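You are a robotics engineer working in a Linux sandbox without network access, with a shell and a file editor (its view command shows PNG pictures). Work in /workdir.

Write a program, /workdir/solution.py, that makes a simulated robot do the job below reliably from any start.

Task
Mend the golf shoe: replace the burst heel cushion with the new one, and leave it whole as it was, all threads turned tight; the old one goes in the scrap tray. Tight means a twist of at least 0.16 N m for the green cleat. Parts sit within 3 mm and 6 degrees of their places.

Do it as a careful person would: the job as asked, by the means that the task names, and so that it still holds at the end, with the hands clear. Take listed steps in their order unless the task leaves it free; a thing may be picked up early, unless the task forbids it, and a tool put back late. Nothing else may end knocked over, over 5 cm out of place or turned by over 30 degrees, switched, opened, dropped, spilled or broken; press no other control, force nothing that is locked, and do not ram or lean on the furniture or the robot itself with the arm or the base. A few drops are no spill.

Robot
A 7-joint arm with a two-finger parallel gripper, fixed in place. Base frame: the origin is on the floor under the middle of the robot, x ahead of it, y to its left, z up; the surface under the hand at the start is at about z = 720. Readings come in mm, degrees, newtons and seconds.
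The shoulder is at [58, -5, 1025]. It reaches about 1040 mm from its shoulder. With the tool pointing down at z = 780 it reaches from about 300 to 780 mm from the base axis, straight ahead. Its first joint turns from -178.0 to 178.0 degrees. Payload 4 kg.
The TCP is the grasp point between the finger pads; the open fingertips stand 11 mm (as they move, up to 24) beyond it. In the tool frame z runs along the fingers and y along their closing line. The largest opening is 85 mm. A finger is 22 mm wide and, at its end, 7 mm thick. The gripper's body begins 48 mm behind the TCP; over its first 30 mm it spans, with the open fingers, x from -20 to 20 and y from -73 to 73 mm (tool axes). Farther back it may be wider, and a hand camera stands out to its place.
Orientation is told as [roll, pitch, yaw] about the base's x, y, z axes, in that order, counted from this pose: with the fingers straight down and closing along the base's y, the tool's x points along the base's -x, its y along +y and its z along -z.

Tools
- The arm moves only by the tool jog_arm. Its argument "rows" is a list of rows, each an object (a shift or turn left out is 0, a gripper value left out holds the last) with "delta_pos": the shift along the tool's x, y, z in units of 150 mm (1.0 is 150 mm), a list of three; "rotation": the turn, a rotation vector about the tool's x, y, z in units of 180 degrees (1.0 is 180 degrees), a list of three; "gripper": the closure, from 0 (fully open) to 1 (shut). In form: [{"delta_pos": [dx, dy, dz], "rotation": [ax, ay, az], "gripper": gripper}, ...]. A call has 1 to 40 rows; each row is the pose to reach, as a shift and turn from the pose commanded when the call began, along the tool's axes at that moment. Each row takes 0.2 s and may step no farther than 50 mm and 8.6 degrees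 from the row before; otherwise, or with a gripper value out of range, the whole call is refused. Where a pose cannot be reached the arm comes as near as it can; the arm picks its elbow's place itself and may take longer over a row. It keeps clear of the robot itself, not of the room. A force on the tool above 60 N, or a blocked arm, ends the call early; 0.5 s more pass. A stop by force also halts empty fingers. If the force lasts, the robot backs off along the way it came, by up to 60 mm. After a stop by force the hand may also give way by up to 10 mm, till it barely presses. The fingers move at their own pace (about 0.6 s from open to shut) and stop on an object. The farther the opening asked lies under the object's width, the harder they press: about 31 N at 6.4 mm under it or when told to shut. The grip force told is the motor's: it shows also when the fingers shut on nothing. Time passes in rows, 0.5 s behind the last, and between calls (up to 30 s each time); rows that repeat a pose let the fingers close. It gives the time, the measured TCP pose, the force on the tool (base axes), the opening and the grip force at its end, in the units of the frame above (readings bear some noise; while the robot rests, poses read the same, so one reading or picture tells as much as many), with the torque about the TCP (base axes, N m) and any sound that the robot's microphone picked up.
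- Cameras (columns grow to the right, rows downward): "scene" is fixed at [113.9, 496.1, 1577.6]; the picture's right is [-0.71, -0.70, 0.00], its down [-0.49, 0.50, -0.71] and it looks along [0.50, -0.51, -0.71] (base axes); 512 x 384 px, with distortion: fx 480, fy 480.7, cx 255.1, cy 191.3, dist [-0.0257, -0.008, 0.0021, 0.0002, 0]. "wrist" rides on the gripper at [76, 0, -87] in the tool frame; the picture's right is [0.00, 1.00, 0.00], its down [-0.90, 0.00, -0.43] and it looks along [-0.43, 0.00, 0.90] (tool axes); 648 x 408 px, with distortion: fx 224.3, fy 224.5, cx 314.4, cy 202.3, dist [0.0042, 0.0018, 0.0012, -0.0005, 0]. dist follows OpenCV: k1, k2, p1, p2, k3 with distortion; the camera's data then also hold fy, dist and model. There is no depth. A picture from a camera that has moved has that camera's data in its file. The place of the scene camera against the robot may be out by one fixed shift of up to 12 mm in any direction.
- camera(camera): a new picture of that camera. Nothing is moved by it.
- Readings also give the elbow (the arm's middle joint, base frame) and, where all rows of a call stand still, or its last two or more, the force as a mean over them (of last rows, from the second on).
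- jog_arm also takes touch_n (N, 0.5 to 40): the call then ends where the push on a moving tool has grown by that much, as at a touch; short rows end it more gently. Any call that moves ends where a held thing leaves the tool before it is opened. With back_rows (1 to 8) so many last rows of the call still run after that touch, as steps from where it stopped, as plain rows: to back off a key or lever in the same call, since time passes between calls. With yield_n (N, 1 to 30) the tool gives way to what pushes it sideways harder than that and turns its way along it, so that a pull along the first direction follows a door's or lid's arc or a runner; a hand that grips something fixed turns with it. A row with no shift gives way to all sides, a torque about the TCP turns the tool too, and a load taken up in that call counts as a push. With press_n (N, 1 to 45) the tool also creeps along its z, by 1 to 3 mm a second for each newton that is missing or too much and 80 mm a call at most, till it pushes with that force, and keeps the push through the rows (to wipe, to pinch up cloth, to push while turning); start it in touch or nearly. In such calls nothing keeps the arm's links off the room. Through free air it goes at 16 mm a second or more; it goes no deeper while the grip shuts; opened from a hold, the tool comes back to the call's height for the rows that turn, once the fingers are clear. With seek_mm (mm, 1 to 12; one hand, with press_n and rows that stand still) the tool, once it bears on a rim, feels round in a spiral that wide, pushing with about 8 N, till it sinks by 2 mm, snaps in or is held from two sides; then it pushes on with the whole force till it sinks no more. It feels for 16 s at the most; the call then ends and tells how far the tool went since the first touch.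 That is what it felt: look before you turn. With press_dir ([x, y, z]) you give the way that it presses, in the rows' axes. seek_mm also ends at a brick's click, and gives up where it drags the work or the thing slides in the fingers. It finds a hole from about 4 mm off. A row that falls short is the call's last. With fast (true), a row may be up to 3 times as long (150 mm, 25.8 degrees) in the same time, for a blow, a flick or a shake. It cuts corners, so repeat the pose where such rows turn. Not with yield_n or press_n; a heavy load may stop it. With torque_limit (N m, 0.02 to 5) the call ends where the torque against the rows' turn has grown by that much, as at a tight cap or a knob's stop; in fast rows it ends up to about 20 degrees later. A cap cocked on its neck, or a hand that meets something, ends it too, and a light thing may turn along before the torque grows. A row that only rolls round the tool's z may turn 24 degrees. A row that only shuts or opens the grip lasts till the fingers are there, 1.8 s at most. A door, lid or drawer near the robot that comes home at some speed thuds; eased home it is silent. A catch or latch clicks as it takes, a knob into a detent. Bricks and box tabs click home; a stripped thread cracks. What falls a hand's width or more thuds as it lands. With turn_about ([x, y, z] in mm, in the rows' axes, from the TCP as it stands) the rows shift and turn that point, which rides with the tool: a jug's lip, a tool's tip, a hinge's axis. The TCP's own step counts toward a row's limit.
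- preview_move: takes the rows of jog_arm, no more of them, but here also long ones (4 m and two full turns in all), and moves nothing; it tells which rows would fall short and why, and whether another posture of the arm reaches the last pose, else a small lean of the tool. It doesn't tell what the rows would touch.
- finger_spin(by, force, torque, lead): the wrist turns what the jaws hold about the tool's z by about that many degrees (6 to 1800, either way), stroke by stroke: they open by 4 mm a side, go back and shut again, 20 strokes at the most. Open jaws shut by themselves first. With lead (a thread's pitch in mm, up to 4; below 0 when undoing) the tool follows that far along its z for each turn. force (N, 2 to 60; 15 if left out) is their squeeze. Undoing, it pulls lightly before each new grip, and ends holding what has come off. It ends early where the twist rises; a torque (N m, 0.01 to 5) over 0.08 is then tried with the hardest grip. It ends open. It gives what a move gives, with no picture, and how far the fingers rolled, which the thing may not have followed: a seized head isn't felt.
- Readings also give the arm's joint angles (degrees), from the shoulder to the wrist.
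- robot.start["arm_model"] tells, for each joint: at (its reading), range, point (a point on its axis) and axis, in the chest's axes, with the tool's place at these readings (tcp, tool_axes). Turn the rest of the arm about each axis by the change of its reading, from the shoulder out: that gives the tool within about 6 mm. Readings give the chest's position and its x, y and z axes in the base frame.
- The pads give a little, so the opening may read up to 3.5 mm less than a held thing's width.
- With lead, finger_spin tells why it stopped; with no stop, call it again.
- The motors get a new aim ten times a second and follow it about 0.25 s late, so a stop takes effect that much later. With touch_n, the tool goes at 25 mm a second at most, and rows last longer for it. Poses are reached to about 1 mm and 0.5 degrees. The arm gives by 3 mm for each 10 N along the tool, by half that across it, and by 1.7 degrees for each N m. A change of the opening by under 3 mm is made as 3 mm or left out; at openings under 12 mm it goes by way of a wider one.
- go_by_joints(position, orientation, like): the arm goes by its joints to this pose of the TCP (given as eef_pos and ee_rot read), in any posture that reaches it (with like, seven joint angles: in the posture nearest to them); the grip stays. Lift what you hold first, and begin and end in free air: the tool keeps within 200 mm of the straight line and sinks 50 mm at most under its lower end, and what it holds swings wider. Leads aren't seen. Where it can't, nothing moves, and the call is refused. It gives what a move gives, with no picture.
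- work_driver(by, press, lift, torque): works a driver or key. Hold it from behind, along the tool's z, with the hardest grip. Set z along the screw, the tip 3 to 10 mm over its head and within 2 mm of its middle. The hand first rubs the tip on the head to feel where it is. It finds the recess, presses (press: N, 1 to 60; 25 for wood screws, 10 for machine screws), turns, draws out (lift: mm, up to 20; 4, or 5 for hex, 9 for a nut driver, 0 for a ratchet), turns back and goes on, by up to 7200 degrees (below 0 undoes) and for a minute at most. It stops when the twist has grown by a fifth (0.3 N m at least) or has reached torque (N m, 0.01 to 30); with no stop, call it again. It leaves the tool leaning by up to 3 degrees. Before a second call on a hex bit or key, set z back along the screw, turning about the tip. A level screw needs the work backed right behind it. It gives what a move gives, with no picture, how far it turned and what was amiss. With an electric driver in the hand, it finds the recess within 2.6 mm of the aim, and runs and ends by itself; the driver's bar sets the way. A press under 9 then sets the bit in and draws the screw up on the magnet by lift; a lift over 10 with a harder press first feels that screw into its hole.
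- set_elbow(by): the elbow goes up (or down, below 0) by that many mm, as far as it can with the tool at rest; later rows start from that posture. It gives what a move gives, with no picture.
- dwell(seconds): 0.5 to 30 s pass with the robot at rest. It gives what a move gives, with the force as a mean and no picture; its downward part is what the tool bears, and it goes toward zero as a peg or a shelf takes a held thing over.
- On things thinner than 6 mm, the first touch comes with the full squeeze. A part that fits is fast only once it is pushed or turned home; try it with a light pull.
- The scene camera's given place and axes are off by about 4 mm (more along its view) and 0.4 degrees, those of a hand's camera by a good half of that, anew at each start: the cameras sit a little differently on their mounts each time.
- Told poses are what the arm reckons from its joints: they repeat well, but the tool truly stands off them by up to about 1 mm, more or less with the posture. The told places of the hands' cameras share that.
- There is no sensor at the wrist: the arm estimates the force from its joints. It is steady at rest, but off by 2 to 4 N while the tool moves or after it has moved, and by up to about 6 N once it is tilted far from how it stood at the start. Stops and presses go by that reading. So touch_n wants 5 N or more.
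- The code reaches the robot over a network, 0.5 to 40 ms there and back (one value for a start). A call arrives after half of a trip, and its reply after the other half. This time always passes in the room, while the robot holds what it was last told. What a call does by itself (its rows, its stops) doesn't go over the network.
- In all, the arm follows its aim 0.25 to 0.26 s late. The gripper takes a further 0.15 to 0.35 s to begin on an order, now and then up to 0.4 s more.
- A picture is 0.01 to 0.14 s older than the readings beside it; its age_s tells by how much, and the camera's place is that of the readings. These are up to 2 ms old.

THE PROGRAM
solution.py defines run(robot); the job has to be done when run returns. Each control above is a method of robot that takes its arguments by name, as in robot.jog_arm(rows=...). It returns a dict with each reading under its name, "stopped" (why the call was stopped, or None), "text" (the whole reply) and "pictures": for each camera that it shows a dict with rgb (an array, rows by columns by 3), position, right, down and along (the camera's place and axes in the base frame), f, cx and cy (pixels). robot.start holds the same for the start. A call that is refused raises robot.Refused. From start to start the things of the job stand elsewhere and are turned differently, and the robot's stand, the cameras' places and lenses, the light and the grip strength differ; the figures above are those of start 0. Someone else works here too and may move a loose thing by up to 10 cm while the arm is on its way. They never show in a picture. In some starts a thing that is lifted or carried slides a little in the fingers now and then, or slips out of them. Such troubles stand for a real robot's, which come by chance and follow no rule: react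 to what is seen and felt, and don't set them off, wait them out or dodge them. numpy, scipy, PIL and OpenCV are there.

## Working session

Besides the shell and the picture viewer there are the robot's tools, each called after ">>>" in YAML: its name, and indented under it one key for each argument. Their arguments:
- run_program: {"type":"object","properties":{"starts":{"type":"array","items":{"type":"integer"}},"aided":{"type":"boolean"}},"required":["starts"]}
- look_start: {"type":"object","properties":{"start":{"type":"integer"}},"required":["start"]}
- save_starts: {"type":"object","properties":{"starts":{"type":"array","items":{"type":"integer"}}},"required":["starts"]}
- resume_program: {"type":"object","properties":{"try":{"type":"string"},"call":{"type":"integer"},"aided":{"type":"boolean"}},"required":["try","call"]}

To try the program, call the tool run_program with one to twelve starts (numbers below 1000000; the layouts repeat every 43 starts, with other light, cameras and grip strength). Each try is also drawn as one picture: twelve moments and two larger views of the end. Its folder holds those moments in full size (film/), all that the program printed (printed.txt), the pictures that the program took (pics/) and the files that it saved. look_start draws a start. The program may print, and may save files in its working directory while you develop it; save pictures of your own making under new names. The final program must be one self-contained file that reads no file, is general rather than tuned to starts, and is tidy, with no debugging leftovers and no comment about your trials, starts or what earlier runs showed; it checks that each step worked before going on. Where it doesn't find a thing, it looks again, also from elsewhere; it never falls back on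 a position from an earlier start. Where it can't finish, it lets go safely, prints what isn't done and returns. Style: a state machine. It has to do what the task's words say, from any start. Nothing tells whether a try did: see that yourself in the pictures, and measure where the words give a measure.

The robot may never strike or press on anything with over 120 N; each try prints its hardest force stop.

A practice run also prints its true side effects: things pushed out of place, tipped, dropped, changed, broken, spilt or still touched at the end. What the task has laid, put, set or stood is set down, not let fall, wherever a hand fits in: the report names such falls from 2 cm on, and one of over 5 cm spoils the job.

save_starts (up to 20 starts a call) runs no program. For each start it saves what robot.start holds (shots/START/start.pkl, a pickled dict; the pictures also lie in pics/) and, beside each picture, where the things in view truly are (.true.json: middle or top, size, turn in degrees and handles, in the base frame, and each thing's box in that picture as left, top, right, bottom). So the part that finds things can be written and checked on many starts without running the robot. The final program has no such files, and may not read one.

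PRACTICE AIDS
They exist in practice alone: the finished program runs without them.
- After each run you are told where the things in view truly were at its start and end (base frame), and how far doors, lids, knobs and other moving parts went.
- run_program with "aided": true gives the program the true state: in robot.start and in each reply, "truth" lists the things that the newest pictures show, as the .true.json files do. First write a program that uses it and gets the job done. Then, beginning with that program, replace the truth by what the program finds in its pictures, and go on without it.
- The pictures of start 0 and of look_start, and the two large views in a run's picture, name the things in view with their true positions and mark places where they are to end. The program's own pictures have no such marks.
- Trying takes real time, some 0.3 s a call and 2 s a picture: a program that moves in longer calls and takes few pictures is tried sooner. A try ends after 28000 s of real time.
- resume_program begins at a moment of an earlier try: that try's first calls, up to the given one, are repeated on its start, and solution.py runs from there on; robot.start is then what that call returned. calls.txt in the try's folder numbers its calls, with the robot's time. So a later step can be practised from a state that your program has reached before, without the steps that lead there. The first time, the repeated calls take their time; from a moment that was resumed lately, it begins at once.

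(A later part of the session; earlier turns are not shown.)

View /tmp/a.png

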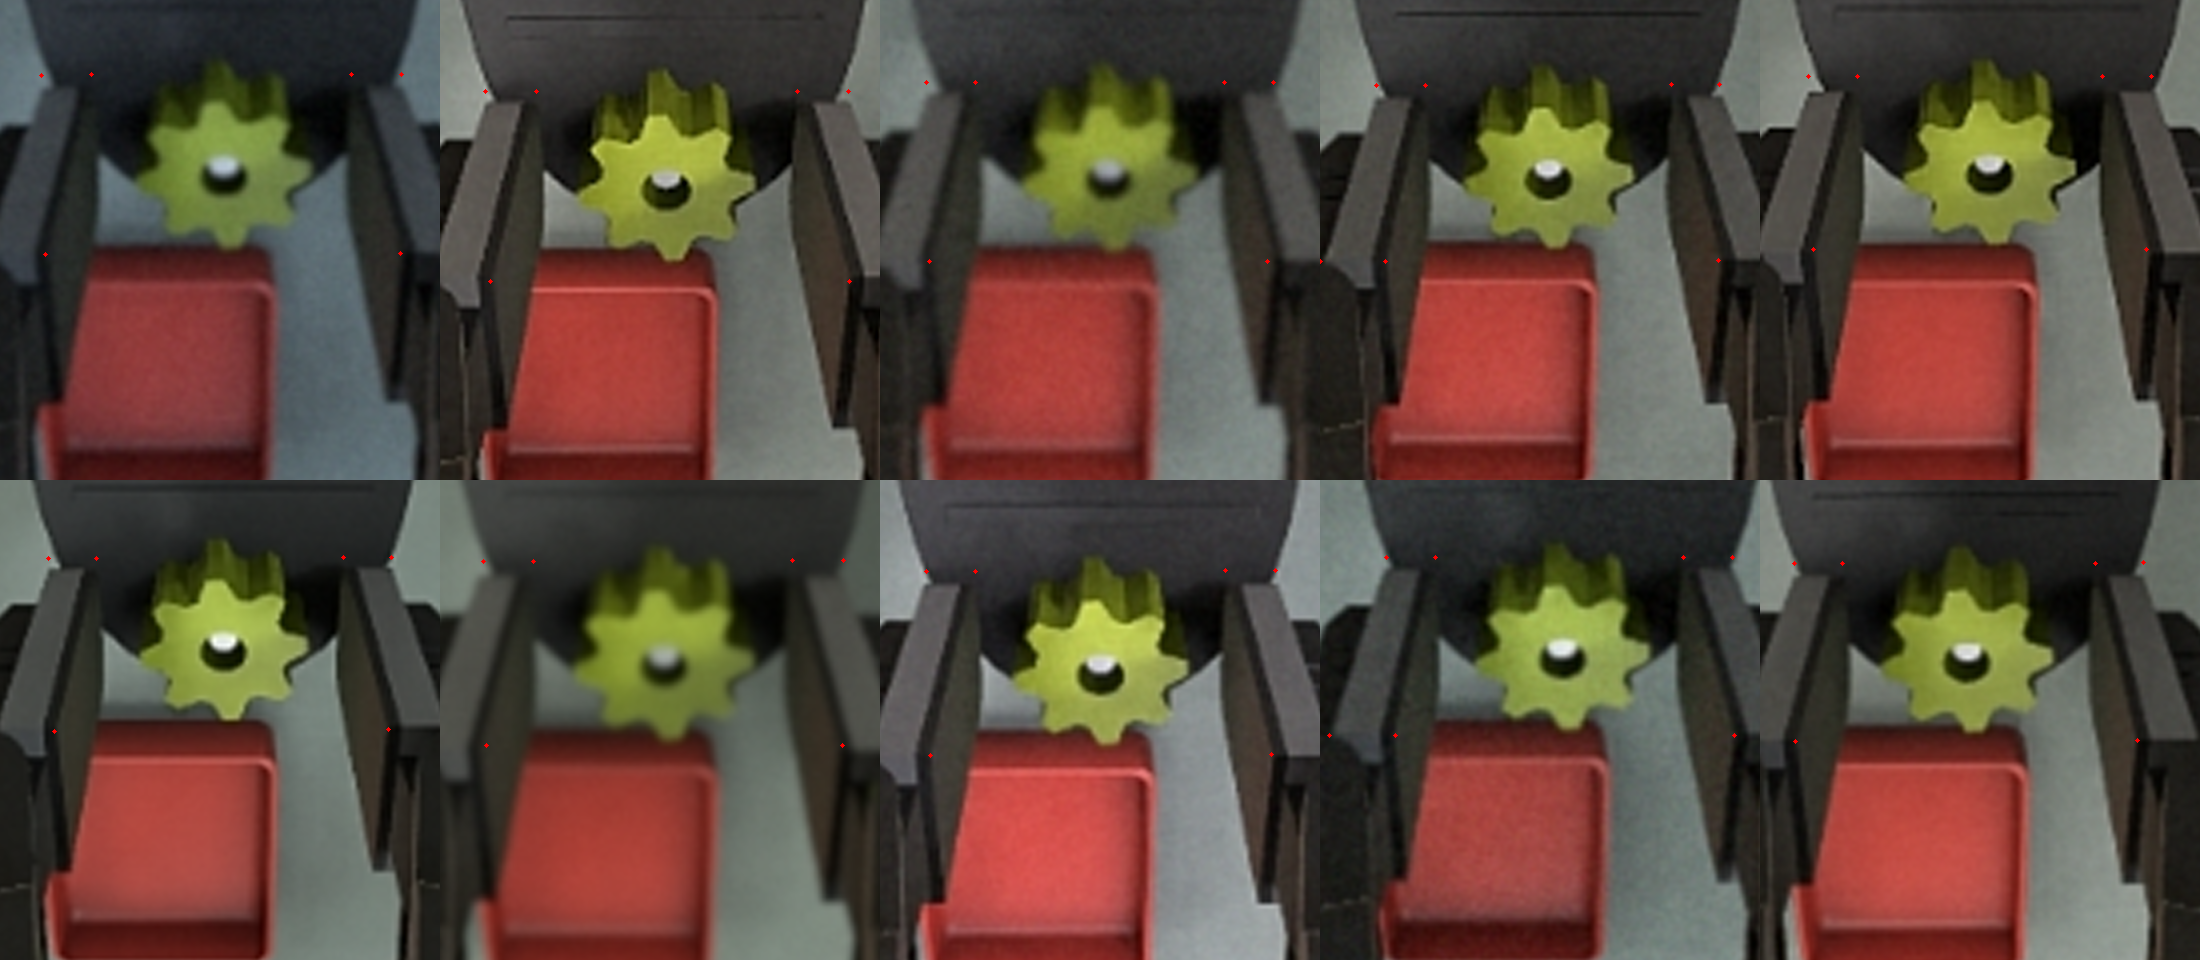

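```bash
cd /workdir; ls; wc -l src/*.py dev/*.py; cat src/a_base.py src/b_vision.py
```

```text
dev
mont.py
pics
runs
shots
solution.py
src
start0
tab.py
   95 src/a_base.py
  236 src/b_vision.py
  176 src/c_shapes.py
  113 src/d_arm.py
  530 src/e_job.py
   39 dev/V.py
   13 dev/build.py
   30 dev/e1.py
   18 dev/e2.py
   17 dev/geo.py
   85 dev/hooks.py
   64 dev/lib0.py
   19 dev/show.py
   11 dev/t1.py
   12 dev/t10.py
   10 dev/t11.py
   55 dev/t2.py
    5 dev/t3.py
   17 dev/t4.py
    4 dev/t5.py
   38 dev/t6.py
   45 dev/t7.py
   12 dev/t8.py
   24 dev/t9.py
   10 dev/u1.py
    6 dev/u2.py
    6 dev/u3.py
    9 dev/u4.py
   21 dev/u5.py
   13 dev/u6.py
   18 dev/x1.py
   13 dev/x2.py
   15 dev/x3.py
 1779 total
"""Replace the burst heel cushion of a golf shoe.

The job is a state machine (class Job).  Things are located with the wrist camera, by
fitting their outlines to the edges in its pictures.  Units are mm, degrees and newtons.
A pose is a 4 x 4 matrix.  The shoe's frame lies on the heel seat midway between the two
studs, with x toward the toe; a part's frame lies in the middle of its underside.
"""
import itertools
import math
from collections import Counter, namedtuple
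from dataclasses import dataclass
from typing import Callable

import cv2
import numpy as np
from scipy.interpolate import PchipInterpolator
from scipy.optimize import least_squares
from scipy.spatial.transform import Rotation


class Trouble(Exception):
    """A step cannot be finished."""


# ---------------------------------------------------------------- poses

def pose(position=(0, 0, 0), yaw=0.0):
    """An upright frame at this position, turned by yaw."""
    return twist([*position, 0, 0, yaw])


def twist(step):
    """The pose given by a shift and a rotation vector."""
    frame = np.eye(4)
    frame[:3, :3] = Rotation.from_rotvec(step[3:], degrees=True).as_matrix()
    frame[:3, 3] = step[:3]
    return frame


def untwist(frame):
    return np.r_[frame[:3, 3], Rotation.from_matrix(frame[:3, :3]).as_rotvec(degrees=True)]


def inverse(frame):
    return np.linalg.inv(frame)


def apply(frame, points):
    return np.asarray(points, float) @ frame[:3, :3].T + frame[:3, 3]


def raised(frame, height):
    return pose((0, 0, height)) @ frame


def wrap(angle, period=360.0):
    return (angle + period / 2) % period - period / 2


def heading(frame):
    """The direction of a frame's x axis, seen from above."""
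    return math.degrees(math.atan2(frame[1, 0], frame[0, 0]))


def slant(frame):
    """The angle between a frame's z axis and the vertical."""
    return math.degrees(math.acos(min(1.0, abs(frame[2, 2]))))


def level(frame):
    """The upright frame with the same place and heading."""
    return pose(frame[:3, 3], heading(frame))


def apart(first, second):
    """The distance between two frames, seen from above."""
    return float(np.linalg.norm(first[:2, 3] - second[:2, 3]))


DOWN = np.diag([-1.0, 1.0, -1.0, 1.0])


def hand_pose(position, yaw, lean=0.0):
    """The tool pointing down; a positive lean moves the wrist toward the camera's side."""
    return pose(position, yaw) @ DOWN @ twist([0, 0, 0, 0, -lean, 0])


def hand_yaw(tool):
    return math.degrees(math.atan2(-tool[0, 1], tool[1, 1]))


def fingertip(width):
    """How far the fingertips stand beyond the TCP at this opening."""
    return math.sqrt(57.15 ** 2 - max(width / 2 - 5, 0) ** 2) - 32.3


# ---------------------------------------------------------------- outlines

class Outline:
    """Edge points of a thing with their outward normals.

    `tones` are colour weights under which the inside is the brighter side.  Where a wall
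    of height `drops` faces the camera, its foot is the edge that is seen.
    """

    def __init__(self, points, normals, tones, drops):
        self.points, self.normals, self.tones, self.drops = points, normals, tones, drops

    @classmethod
    def of(cls, corners, z, tone, drop=0.0, step=2.0, closed=True):
        """The edges along a counter-clockwise polygon at height z."""
        corners = np.asarray(corners, float)
        ends = np.roll(corners, -1, axis=0) if closed else corners[1:]
        points, normals = [], []
        for start, end in zip(corners, ends):
            side = end - start
            length = np.linalg.norm(side)
            count = max(1, round(length / step))
            points += [(*(start + side * (i + 0.5) / count), z) for i in range(count)]
            normals += [(side[1] / length, -side[0] / length, 0.0)] * count
        count = len(points)
        return cls(np.array(points), np.array(normals), np.tile(tone, (count, 1)), np.full(count, drop))

    def __add__(self, other):
        return Outline(*(np.concatenate(pair) for pair in zip(self.fields(), other.fields())))

    def fields(self):
        return self.points, self.normals, self.tones, self.drops

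    def moved(self, frame):
        return Outline(apply(frame, self.points), self.normals @ frame[:3, :3].T, self.tones, self.drops)

    def where(self, keep):
        return Outline(*(field[keep] for field in self.fields()))


def arc(centre, radius, start=0.0, end=360.0, count=17):
    angles = np.radians(np.linspace(start, end, count))
    return np.c_[np.cos(angles), np.sin(angles)] * radius + centre


def hole(centre, radius):
    return arc(centre, radius)[:0:-1]


def rounded_box(length, width, radius):
    x, y = length / 2 - radius, width / 2 - radius
    centres = [(x, y), (-x, y), (-x, -y), (x, -y)]
    return np.vstack([arc(centre, radius, 90 * i, 90 * i + 90, 6) for i, centre in enumerate(centres)])


def curve(knots, step=2.0):
    """A smooth line through the knots."""
    knots = np.asarray(knots, float)
    run = np.r_[0, np.cumsum(np.linalg.norm(np.diff(knots, axis=0), axis=1))]
    return PchipInterpolator(run, knots)(np.linspace(0, run[-1], round(run[-1] / step) + 1))


# ---------------------------------------------------------------- pictures

class View:
    """A picture and the pose of its camera; for the wrist camera also the hand's state."""

    def __init__(self, picture, camera, tool=None, width=None):
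        self.rgb = cv2.GaussianBlur(picture["rgb"].astype(np.float32), (0, 0), 0.6)
        self.rgb *= 120.0 / max(float(self.rgb[:len(self.rgb) * 2 // 3].mean()), 1.0)
        self.lens = np.array([[picture["f"], 0, picture["cx"]],
                              [0, picture.get("fy", picture["f"]), picture["cy"]], [0, 0, 1.0]])
        self.dist = np.array(picture.get("dist", [0] * 5), float)
        self.camera, self.tool, self.width = camera, tool, width

    def project(self, local):
        """Pixels of points given in the camera's frame."""
        x, y = np.moveaxis(np.clip(local[..., :2] / np.maximum(local[..., 2:], 1.0), -2, 2), -1, 0)
        k1, k2, p1, p2, k3 = self.dist
        r = x * x + y * y
        gain = 1 + r * (k1 + r * (k2 + r * k3))
        bent = np.stack([x * gain + 2 * p1 * x * y + p2 * (r + 2 * x * x),
                         y * gain + p1 * (r + 2 * y * y) + 2 * p2 * x * y], axis=-1)
        return bent * np.diag(self.lens)[:2] + self.lens[:2, 2]

    def pixels(self, points):
        return self.project(apply(inverse(self.camera), points))

    def on_level(self, pixels, z):
        """Where the rays through these pixels meet the level z."""
        flat = cv2.undistortPoints(np.reshape(pixels, (-1, 1, 2)).astype(float), self.lens, self.dist)[:, 0]
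        rays = np.c_[flat, np.ones(len(flat))] @ self.camera[:3, :3].T
        eye = self.camera[:3, 3]
        return eye + rays * ((z - eye[2]) / np.minimum(rays[:, 2:], -0.05))

    def sample(self, pixels):
        pixels = pixels.astype(np.float32)
        return cv2.remap(self.rgb, pixels[..., 0], pixels[..., 1], cv2.INTER_CUBIC, borderMode=cv2.BORDER_REPLICATE)

    def sees(self, points):
        """Which points are in the picture and not behind the hand."""
        pixels = self.pixels(points)
        seen = np.all((pixels > 4) & (pixels < np.array(self.rgb.shape[1::-1]) - 5), axis=-1)
        if self.tool is None:
            return seen
        eye = apply(inverse(self.tool), self.camera[:3, 3])
        rays = apply(inverse(self.tool), points) - eye
        rays[np.abs(rays) < 1e-6] = 1e-6
        half, tip = self.width / 2, fingertip(self.width)
        front = eye + rays * ((20 - eye[0]) / np.minimum(rays[..., :1], -1e-6))
        y, z = np.abs(front[..., 1]), front[..., 2]
        seen &= z > -50.5
        seen &= (y < 0.7 * half - 1) | (z > tip - 56)
        seen &= (y < 0.8 * half + 4) | (z > tip - 42 - 0.62 * np.maximum(y - 0.8 * half - 18, 0))
        for inner, outer, end in ((half - 1, half + 9, tip + 1), (half + 6, half + 18, tip - 5)):
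            for side in (-1, 1):
                box = np.array([[-12, side * inner, tip - 45], [12, side * outer, end]])
                low, high = (box[0] - eye) / rays, (box[1] - eye) / rays
                enter, leave = np.minimum(low, high).max(axis=-1), np.maximum(low, high).min(axis=-1)
                seen &= (enter > leave) | (enter > 1)
        return seen

    def plan(self, frame, half, cell):
        """The picture laid flat on the frame's plane, and which of its cells are seen."""
        ticks = np.arange(-half, half + 1) * cell
        x, y = np.meshgrid(ticks, ticks)
        points = apply(frame, np.dstack([x, y, np.zeros_like(x)]))
        return self.sample(self.pixels(points)), self.sees(points)

    def blobs(self, test, least=6):
        """The middles (pixels) and areas of the patches whose colour passes the test."""
        mask = test(*np.moveaxis(self.rgb + 8, -1, 0)).astype(np.uint8)
        _, _, stats, middles = cv2.connectedComponentsWithStats(mask)
        areas = stats[1:, cv2.CC_STAT_AREA]
        return middles[1:][areas >= least], areas[areas >= least]


Fit = namedtuple("Fit", "pose support seen")


def find_edges(view, outline, frame, reach):
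    """Look across the outline, lying at this pose, for the picture's edges.

    Gives the points that are in view, their normals in the picture, the edge's pixels and
    the edge's contrast.
    """
    eye = apply(inverse(frame), view.camera[:3, 3])
    points = outline.points.copy()
    points[:, 2] -= outline.drops * (np.sum((eye - points) * outline.normals, axis=1) > 0)
    keep = view.sees(apply(frame, points))
    points, normals, tones = points[keep], outline.normals[keep], outline.tones[keep]
    if not len(points):
        return points, np.zeros((0, 2)), np.zeros((0, 2)), np.zeros(0)
    pixels = view.pixels(apply(frame, points))
    along = view.pixels(apply(frame, points + 0.1 * np.cross(normals, [0, 0, 1]))) - pixels
    across = along[:, ::-1] * [1, -1] / (np.linalg.norm(along, axis=1, keepdims=True) + 1e-9)
    outward = view.pixels(apply(frame, points + 0.1 * normals)) - pixels
    across *= np.sign(np.sum(across * outward, axis=1, keepdims=True))
    steps = np.arange(-reach - 1.5, reach + 1.6, 0.5)
    colours = view.sample(pixels[:, None] + steps[:, None] * across[:, None])
    profile = np.einsum("nsc,nc->ns", colours, tones)
    fall = profile[:, :-4] - profile[:, 4:]
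    middle = fall[:, 1:-1]
    peaks = (middle >= fall[:, :-2]) & (middle >= fall[:, 2:]) & (middle > 0)
    merit = peaks * np.sqrt(np.maximum(middle, 0)) * np.exp(-0.5 * (steps[3:-3] / reach) ** 2)
    rows, best = np.arange(len(points)), merit.argmax(axis=1) + 1
    before, peak, after = fall[rows, best - 1], fall[rows, best], fall[rows, best + 1]
    offset = steps[best + 2] + 0.25 * np.clip((after - before) / np.maximum(2 * peak - before - after, 1e-6), -1, 1)
    return points, across, pixels + offset[:, None] * across, peak * (merit.max(axis=1) > 0)


def adjust(outline, views, place, spread, reaches=(4, 3, 2, 2, 1.5)):
    """Fit the parameters of `place`, which gives the outline's pose in each view.

    `spread` says how far each parameter may stand from zero.  Gives the parameters, the
    share of the outline in view that lies on edges, and the share that is in view.
    """
    spread = np.asarray(spread, float)
    values = np.zeros(len(spread))
    for reach in reaches:
        edges = [find_edges(view, outline, frame, reach) for view, frame in zip(views, place(values))]
        contrast = np.concatenate([edge[3] for edge in edges])
        if len(contrast) < 12:
            return values, 0.0, 0.0

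        def misses(trial):
            return np.concatenate([np.sum((view.pixels(apply(frame, points)) - pixels) * across, axis=1)
                                   for view, frame, (points, across, pixels, _) in zip(views, place(trial), edges)])

        miss = misses(values)
        slopes = np.array([(misses(values + 0.01 * unit) - miss) / 0.01 for unit in np.eye(len(values))]).T
        change = np.zeros(len(values))
        for scale in (reach / 2, reach / 3, reach / 4):
            weights = np.clip(contrast / 14, 0, 1) ** 2 / (1 + ((miss + slopes @ change) / scale) ** 2)
            weighted = slopes.T * weights
            change = -np.linalg.solve(weighted @ slopes + np.diag(spread ** -2), weighted @ miss + values / spread ** 2)
        values = values + change
    on_edge = (np.abs(miss + slopes @ change) < 0.8) & (contrast > 5)
    return values, float(on_edge.mean()), len(contrast) / len(outline.points) / len(views)


def refine(outline, views, frame, spread, **options):
    """Fit a thing's pose, starting from `frame`; `spread` is per axis of shift and turn."""
    values, support, seen = adjust(outline, views, lambda step: [frame @ twist(step)] * len(views),
                                   np.maximum(spread, 1e-3), **options)
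    return Fit(frame @ twist(values), support, seen)


def search(outline, view, frame, radius, yaws, cell, count=3):
    """The poses around `frame`, in its plane, at which the outline matches the picture best."""
    top = np.median(outline.points[:, 2])
    outline = outline.where(np.abs(outline.points[:, 2] - top) < 1.5)
    size = int(np.linalg.norm(outline.points[:, :2], axis=1).max() / cell) + 2
    span = int(radius / cell) + 1
    colours, seen = view.plan(frame @ pose((0, 0, top)), span + size, cell)
    tone = cv2.GaussianBlur(colours @ outline.tones[0].astype(np.float32), (0, 0), 0.9)
    slope = -np.dstack([cv2.Sobel(tone, cv2.CV_32F, 1, 0), cv2.Sobel(tone, cv2.CV_32F, 0, 1)]) / 8
    slope *= (seen / (np.linalg.norm(slope, axis=2) + 4))[..., None].astype(np.float32)
    scores = []
    for yaw in yaws:
        turned = outline.moved(pose(yaw=yaw))
        columns, rows = (np.rint(turned.points[:, :2] / cell).astype(int) + size).T
        stencil = np.zeros((2 * size + 1, 2 * size + 1, 2), np.float32)
        np.add.at(stencil, (rows, columns), turned.normals[:, :2])
        scores.append(cv2.matchTemplate(slope, stencil, cv2.TM_CCORR))
    score, turn = np.max(scores, axis=0), np.argmax(scores, axis=0)
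    found = []
    for _ in range(count):
        row, column = np.unravel_index(score.argmax(), score.shape)
        if score[row, column] <= 0:
            break
        found.append(frame @ pose(((column - span) * cell, (row - span) * cell, 0), yaws[turn[row, column]]))
        cv2.circle(score, (int(column), int(row)), max(2, size // 3), 0, -1)
    return found
```

```bash
cd /workdir; cat src/c_shapes.py src/d_arm.py
```

```text
# ---------------------------------------------------------------- the shoe and its parts

GREEN, BLUE, RED, BROWN = (0, 1, -0.8), (-1, 0, 1), (1, -1, 0), (0.8, 0, -1)
LIGHT, DARK = (0.33, 0.33, 0.33), (-0.8, -0.2, 0)

STUDS = [(-31.0, 0.0), (31.0, 0.0)]
STUD_TIP = 33.5
CLEAT_SEATS = np.array([(-31, 0, 25), (31, 0, 25), (115.05, -20.9, 14.4), (115.05, 17.1, 14.4), (157.1, -1.8, 14.4)])
POCKET_FLOOR = -5.0
BOARD_LEVEL = -131.0

HEEL_EDGE = curve([(44, 29.6), (30, 29.1), (15, 28.6), (0, 28.1), (-12, 27.2), (-21.9, 25.4), (-30.9, 21.8),
                   (-38.9, 15.9), (-44.1, 9), (-46.4, 0), (-44.1, -9), (-38.9, -15.9), (-30.9, -21.8),
                   (-21.9, -25.5), (-12, -27.2), (0, -27.6), (15, -27.2), (30, -26.7), (44, -26.3)])
SEAT_EDGE = curve([(76, 39.1), (60, 37.2), (45, 36.1), (30, 35.3), (15, 34.8), (0, 34.3), (-12, 33.5), (-22.2, 31.7),
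                   (-32.3, 27.6), (-41.4, 20.3), (-47.3, 11.1), (-49.6, 0), (-47.3, -11.1), (-41.4, -20.3),
                   (-32.3, -27.6), (-22.2, -31.7), (-12, -33.3), (0, -33.5), (15, -32.9), (30, -32.2), (45, -32.2),
                   (60.3, -33.6), (76.5, -37.3)])
TOOTH = [(8.6, -2.9, 0), (12.2, -1.5, 0), (12.2, 1.5, 0), (8.6, 2.9, 0)]
GEAR = np.vstack([apply(pose(yaw=45 * i), TOOTH)[:, :2] for i in range(8)])


def heel_rim(z, tone, drop=0.0):
    return Outline.of(HEEL_EDGE, z, tone, drop, closed=False)


def breast(z, tone, drop=0.0):
    """The front edge of a heel layer, on either side of the plate's tongue."""
    return (Outline.of([(45.6, -25), (45.6, -14)], z, tone, drop, step=1, closed=False)
            + Outline.of([(45.6, 14), (45.6, 27)], z, tone, drop, step=1, closed=False))


def stud_holes(z, tone):
    return Outline.of(hole(STUDS[0], 3.5), z, tone) + Outline.of(hole(STUDS[1], 3.5), z, tone)


def is_green(r, g, b):
    return (g > 1.4 * b) & (g > r)


def is_blue(r, g, b):
    return (b > 1.4 * r) & (b > 1.1 * g)


def is_brown(r, g, b):
    return (r > 1.45 * b) & (g > 1.2 * b) & (r > g)


def is_red(r, g, b):
    return r > 1.4 * g


def is_dark(r, g, b):
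    return (r + g + b < 480) & (b < 1.5 * r) & (r < 1.25 * b)


@dataclass
class Kind:
    """What a sort of thing looks like and how it is gripped."""
    outline: Outline
    colour: Callable            # the test that its top passes
    period: float               # it looks the same after this turn
    height: float
    span: tuple                 # it fills a capsule: (from x, to x, radius)
    width: float = 0.0          # the opening read while it is held
    opening: float = 0.0        # the opening to approach it with
    grip_x: float = 0.0
    tips: float = 0.0           # the fingertips' height over its underside
    turns: tuple = ()           # the hand's yaws against it that can hold it
    entry: float = 0.0          # how far over its place it meets the studs or the pocket
    rest: float = 0.0           # how far over its place it comes to rest when it is put on
    held: Outline = None        # its outline in the hand, where that differs


def cushion_kind(tone, colour):
    return Kind(Outline.of(rounded_box(36, 34, 7.5), 14, tone, drop=11, step=1.5), colour, 180, 16, (0, 0, 22),
                width=32.4, opening=46, tips=7, turns=(0, 90, 180, 270), entry=-POCKET_FLOOR)


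CLEAT = Kind(Outline.of(GEAR, 12, GREEN, step=1.5) + Outline.of(hole((0, 0), 3), 12, GREEN), is_green, 45, 12,
             (0, 0, 13), width=22.8, opening=36, tips=2.5, turns=tuple(range(0, 360, 45)), entry=STUD_TIP - 25, rest=3.5)
HEEL = Kind(heel_rim(25, DARK, 10) + breast(25, DARK, 10), is_dark, 360, 25, (-18, 65, 30),
            width=57.2, opening=70, grip_x=10, tips=3, turns=(180, 0), entry=STUD_TIP,
            held=heel_rim(25, DARK) + stud_holes(25, LIGHT) + breast(0, BROWN) + breast(14, BLUE))
NEW_CUSHION = cushion_kind(BLUE, is_blue)
OLD_CUSHION = cushion_kind(BROWN, is_brown)
TRAY = Kind(Outline.of(rounded_box(110, 90, 9), 24, RED, drop=22, step=3), is_red, 180, 24, (-14, 14, 52))
TRAY_FLOOR = 4.0

WAIST = (Outline.of(SEAT_EDGE, 0, LIGHT, closed=False)
         + Outline.of([(80.4, 33), (80.4, 14)], 14.4, DARK, 14.4, closed=False)
         + Outline.of([(80.4, -14), (80.4, -33)], 14.4, DARK, 14.4, closed=False))


def spot(kind, views, around, radius, loose=False):
    """The best match for a thing near the pose `around` and on its level, or None.

    With `loose` the thing may also lie higher, lower or aslant.
    """
    view = views[-1]
    pixel = np.linalg.norm(around[:3, 3] - view.camera[:3, 3]) / view.lens[0, 0]
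    size = np.linalg.norm(kind.outline.points[:, :2], axis=1).max()
    cell = max(size / 20, 0.6 * pixel)
    yaws = np.arange(0, kind.period, math.degrees(1.3 * cell / size))
    starts = [around] + search(kind.outline, view, level(around), radius, yaws, cell)
    if kind.period == 180:
        starts += [start @ pose(yaw=90) for start in starts]
    spread = [4, 4, 8, 8, 8, 6] if loose else [4, 4, 0, 0, 0, 6]
    reaches = (max(2 * cell / pixel, 8 * loose, 4), 4, 3, 2, 2, 1.5)
    fits = [refine(kind.outline, views, start, spread, reaches=reaches) for start in starts]
    fits = [fit for fit in fits if fit.support > 0.55 and fit.seen > 0.5 and has_colour(kind, view, fit.pose)]
    return max(fits, key=lambda fit: fit.support * fit.seen ** 0.5, default=None)


def has_colour(kind, view, frame):
    inside = apply(frame, kind.outline.points * [0.8, 0.8, 1])
    inside = inside[view.sees(inside)]
    return len(inside) > 0 and kind.colour(*(view.sample(view.pixels(inside)[None])[0] + 8).T).mean() > 0.4


def find_cleat_pattern(view, seat_level):
    """The shoe's pose from the pattern of its five cleats, or None."""
    pixels, areas = view.blobs(is_green)
    pixels = pixels[np.argsort(-areas)[:20]]
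    if len(pixels) < 4:
        return None
    height = seat_level + 28
    spots = view.on_level(pixels, height) @ [1, 1j, 0]
    model = CLEAT_SEATS @ [1, 1j, 0]
    best, least = None, 6.0
    for (i, j), (first, second) in itertools.product([(0, 4), (1, 4), (0, 2)], itertools.permutations(spots, 2)):
        turn = (second - first) / (model[j] - model[i])
        if not 0.8 < abs(turn) < 1.25:
            continue
        origin = first - turn * model[i]
        miss = np.minimum(np.abs((origin + turn * model)[:, None] - spots).min(axis=1), 15).mean()
        if miss < least:
            best, least = (origin, turn), miss
    if best is None:
        return None
    origin, turn = best
    eye = view.camera[:3, 3]
    place = eye + (np.array([origin.real, origin.imag, height]) - eye) / abs(turn)
    return pose(place - [0, 0, 28], np.angle(turn, deg=True))


def sight_cleats(view, shoe, seats, radius):
    """The pose of each cleat that is seen near its seat, by the seat's number."""
    found = {}
    for number in seats:
        seat = shoe @ pose(CLEAT_SEATS[number])
        if view.sees(apply(seat, CLEAT.outline.points)).mean() > 0.9:
            fit = spot(CLEAT, [view], seat, radius)
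            if fit and fit.support > 0.65:
                found[number] = fit.pose
    return found


def bundle(views, sightings, shoe, spread):
    """The camera's offset on its mount and the shoe's pose that explain all sightings.

    `spread` holds the offset's likely size.  Also gives the typical miss in pixels.
    """
    tops = CLEAT_SEATS + [0, 0, CLEAT.height]
    seen = [(view, tops[number], view.pixels(apply(frame, [0, 0, CLEAT.height])))
            for view, found in zip(views, sightings) for number, frame in found.items()]

    def misses(values):
        placed = shoe @ pose(values[6:9], values[9])
        return np.concatenate([view.project(apply(inverse(view.camera @ twist(values[:6])) @ placed, top)) - pixel
                               for view, top, pixel in seen] + [0.3 * values / spread])

    values = least_squares(misses, np.zeros(10), loss="soft_l1", f_scale=0.3).x
    return twist(values[:6]), shoe @ pose(values[6:9], values[9]), float(np.median(np.abs(misses(values)[:-10])))


# ---------------------------------------------------------------- the arm

def camera_pose(picture):
    frame = pose(picture["position"])
    frame[:3, :3] = Rotation.from_matrix(np.c_[picture["right"], picture["down"], picture["along"]]).as_matrix()
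    return frame


def hand_spheres(width):
    """Spheres (x, y, z, radius) in the tool's frame that hold the hand, its cameras and the wrist."""
    half, tip = width / 2, fingertip(width)
    sided = [(6, half + 3.5, tip - 6, 6), (-6, half + 3.5, tip - 6, 6), (0, half + 8, tip - 26, 12),
             (0, half + 14, tip - 48, 17), (0, 38 + 0.3 * half, -60, 22), (55, 25, -165, 30)]
    middle = [(0, 0, -95, 42), (76, 0, -98, 28), (-52, 0, -95, 32)] + [(0, 0, z, 46) for z in range(-135, -320, -40)]
    return np.array(sided + [(x, -y, z, r) for x, y, z, r in sided] + middle)


class Arm:
    """Moves the robot in base coordinates and keeps its latest readings."""

    def __init__(self, robot):
        self.robot = robot
        self.read(robot.start)
        self.aim = self.tool
        self.mount = inverse(self.tool) @ camera_pose(robot.start["pictures"]["wrist"])
        model = robot.start["arm_model"]
        points = np.array(model["point"])
        self.shoulder = np.array(robot.start["chest position"]) + [*points[0, :2], points[1, 2]]
        self.stretch = np.linalg.norm(points[3] - points[1]) + np.linalg.norm(points[5] - points[3])
        self.hand_length = np.linalg.norm(model["tcp"] - points[5])

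    def read(self, reply):
        self.tool = pose(reply["eef_pos"])
        self.tool[:3, :3] = Rotation.from_euler("xyz", reply["ee_rot"], degrees=True).as_matrix() @ DOWN[:3, :3]
        self.width, self.squeeze = reply["width"], reply["gripper_force"]
        self.force = np.array(reply["wrist_force"], float)
        self.joints = reply["joint angles"]
        return reply

    def look(self):
        picture = self.robot.camera(camera="wrist")["pictures"]["wrist"]
        return View(picture, self.tool @ self.mount, self.tool, self.width)

    def middle_yaw(self, position):
        """The hand's yaw at which the last joint stands in the middle of its range."""
        x, y = position[:2] - self.shoulder[:2]
        return math.degrees(math.atan2(y, x)) + 180

    def roll(self, tool):
        """About where the last joint stands at this pose."""
        return wrap(hand_yaw(tool) - self.middle_yaw(tool[:3, 3]))

    def slack(self, tool):
        """How much farther the arm could stretch at this pose."""
        return self.stretch - np.linalg.norm(apply(tool, [0, 0, -self.hand_length]) - self.shoulder)

    def turn_to(self, goal):
        """The change of yaw that leads to this pose within the last joint's range."""
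        turn = wrap(hand_yaw(goal) - hand_yaw(self.aim))
        swing = self.middle_yaw(goal[:3, 3]) - self.middle_yaw(self.aim[:3, 3])
        return min((turn, turn - 360, turn + 360),
                   key=lambda option: abs(self.joints[6] + option - swing) - 10 * (option == turn))

    def path(self, goal, pace):
        turn = self.turn_to(goal)
        shift = goal[:3, 3] - self.aim[:3, 3]
        tilt = untwist(inverse(pose(yaw=turn) @ self.aim) @ goal)[3:]
        count = max(1, math.ceil(np.linalg.norm(shift) / pace), math.ceil((abs(turn) + np.linalg.norm(tilt)) / 8.3))
        poses = []
        for share in np.arange(1, count + 1) / count:
            frame = pose(yaw=turn * share) @ self.aim @ twist([0, 0, 0, *(tilt * share)])
            frame[:3, 3] = self.aim[:3, 3] + shift * share
            poses.append(frame)
        return poses

    def follow(self, poses, opening=None, **options):
        """Go through these poses.  Gives why the arm stopped short, or None."""
        for first in range(0, len(poses), 20):
            part = poses[first:first + 20]
            steps = [untwist(inverse(self.aim) @ frame) for frame in part]
            rows = [{"delta_pos": (step[:3] / 150).tolist(), "rotation": (step[3:] / 180).tolist()} for step in steps]
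            if opening is not None:
                rows[0]["gripper"] = 1 - opening / 85
            stopped = self.read(self.robot.jog_arm(rows=rows, **options))["stopped"]
            if stopped or "press_n" in options:
                self.aim = self.tool
                return stopped
            self.aim = part[-1]
        self.aim = self.aim @ twist(untwist(inverse(self.aim) @ self.tool) / 3)
        return None

    def move(self, goal, pace=45.0, opening=None, **options):
        """Go straight to a pose, by `pace` mm a row.  Gives why the arm stopped short, or None."""
        return self.follow(self.path(goal, pace), opening, **options)

    def grip(self, opening):
        self.read(self.robot.jog_arm(rows=[{"gripper": 1 - opening / 85}]))

    def swing(self, goal):
        """Go to a pose in free air by the joints, with the elbow up."""
        like = [self.middle_yaw(goal[:3, 3]) - 180, 30, 0, 70, 0, 80, self.roll(goal)]
        angles = Rotation.from_matrix(goal[:3, :3] @ DOWN[:3, :3]).as_euler("xyz", degrees=True)
        reply = self.read(self.robot.go_by_joints(position=goal[:3, 3].tolist(), orientation=angles.tolist(),
                                                  like=[float(angle) for angle in like]))
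        self.aim = self.tool
        return reply["stopped"]

    def spin(self, **options):
        reply = self.read(self.robot.finger_spin(**options))
        self.aim = self.tool
        return reply
```

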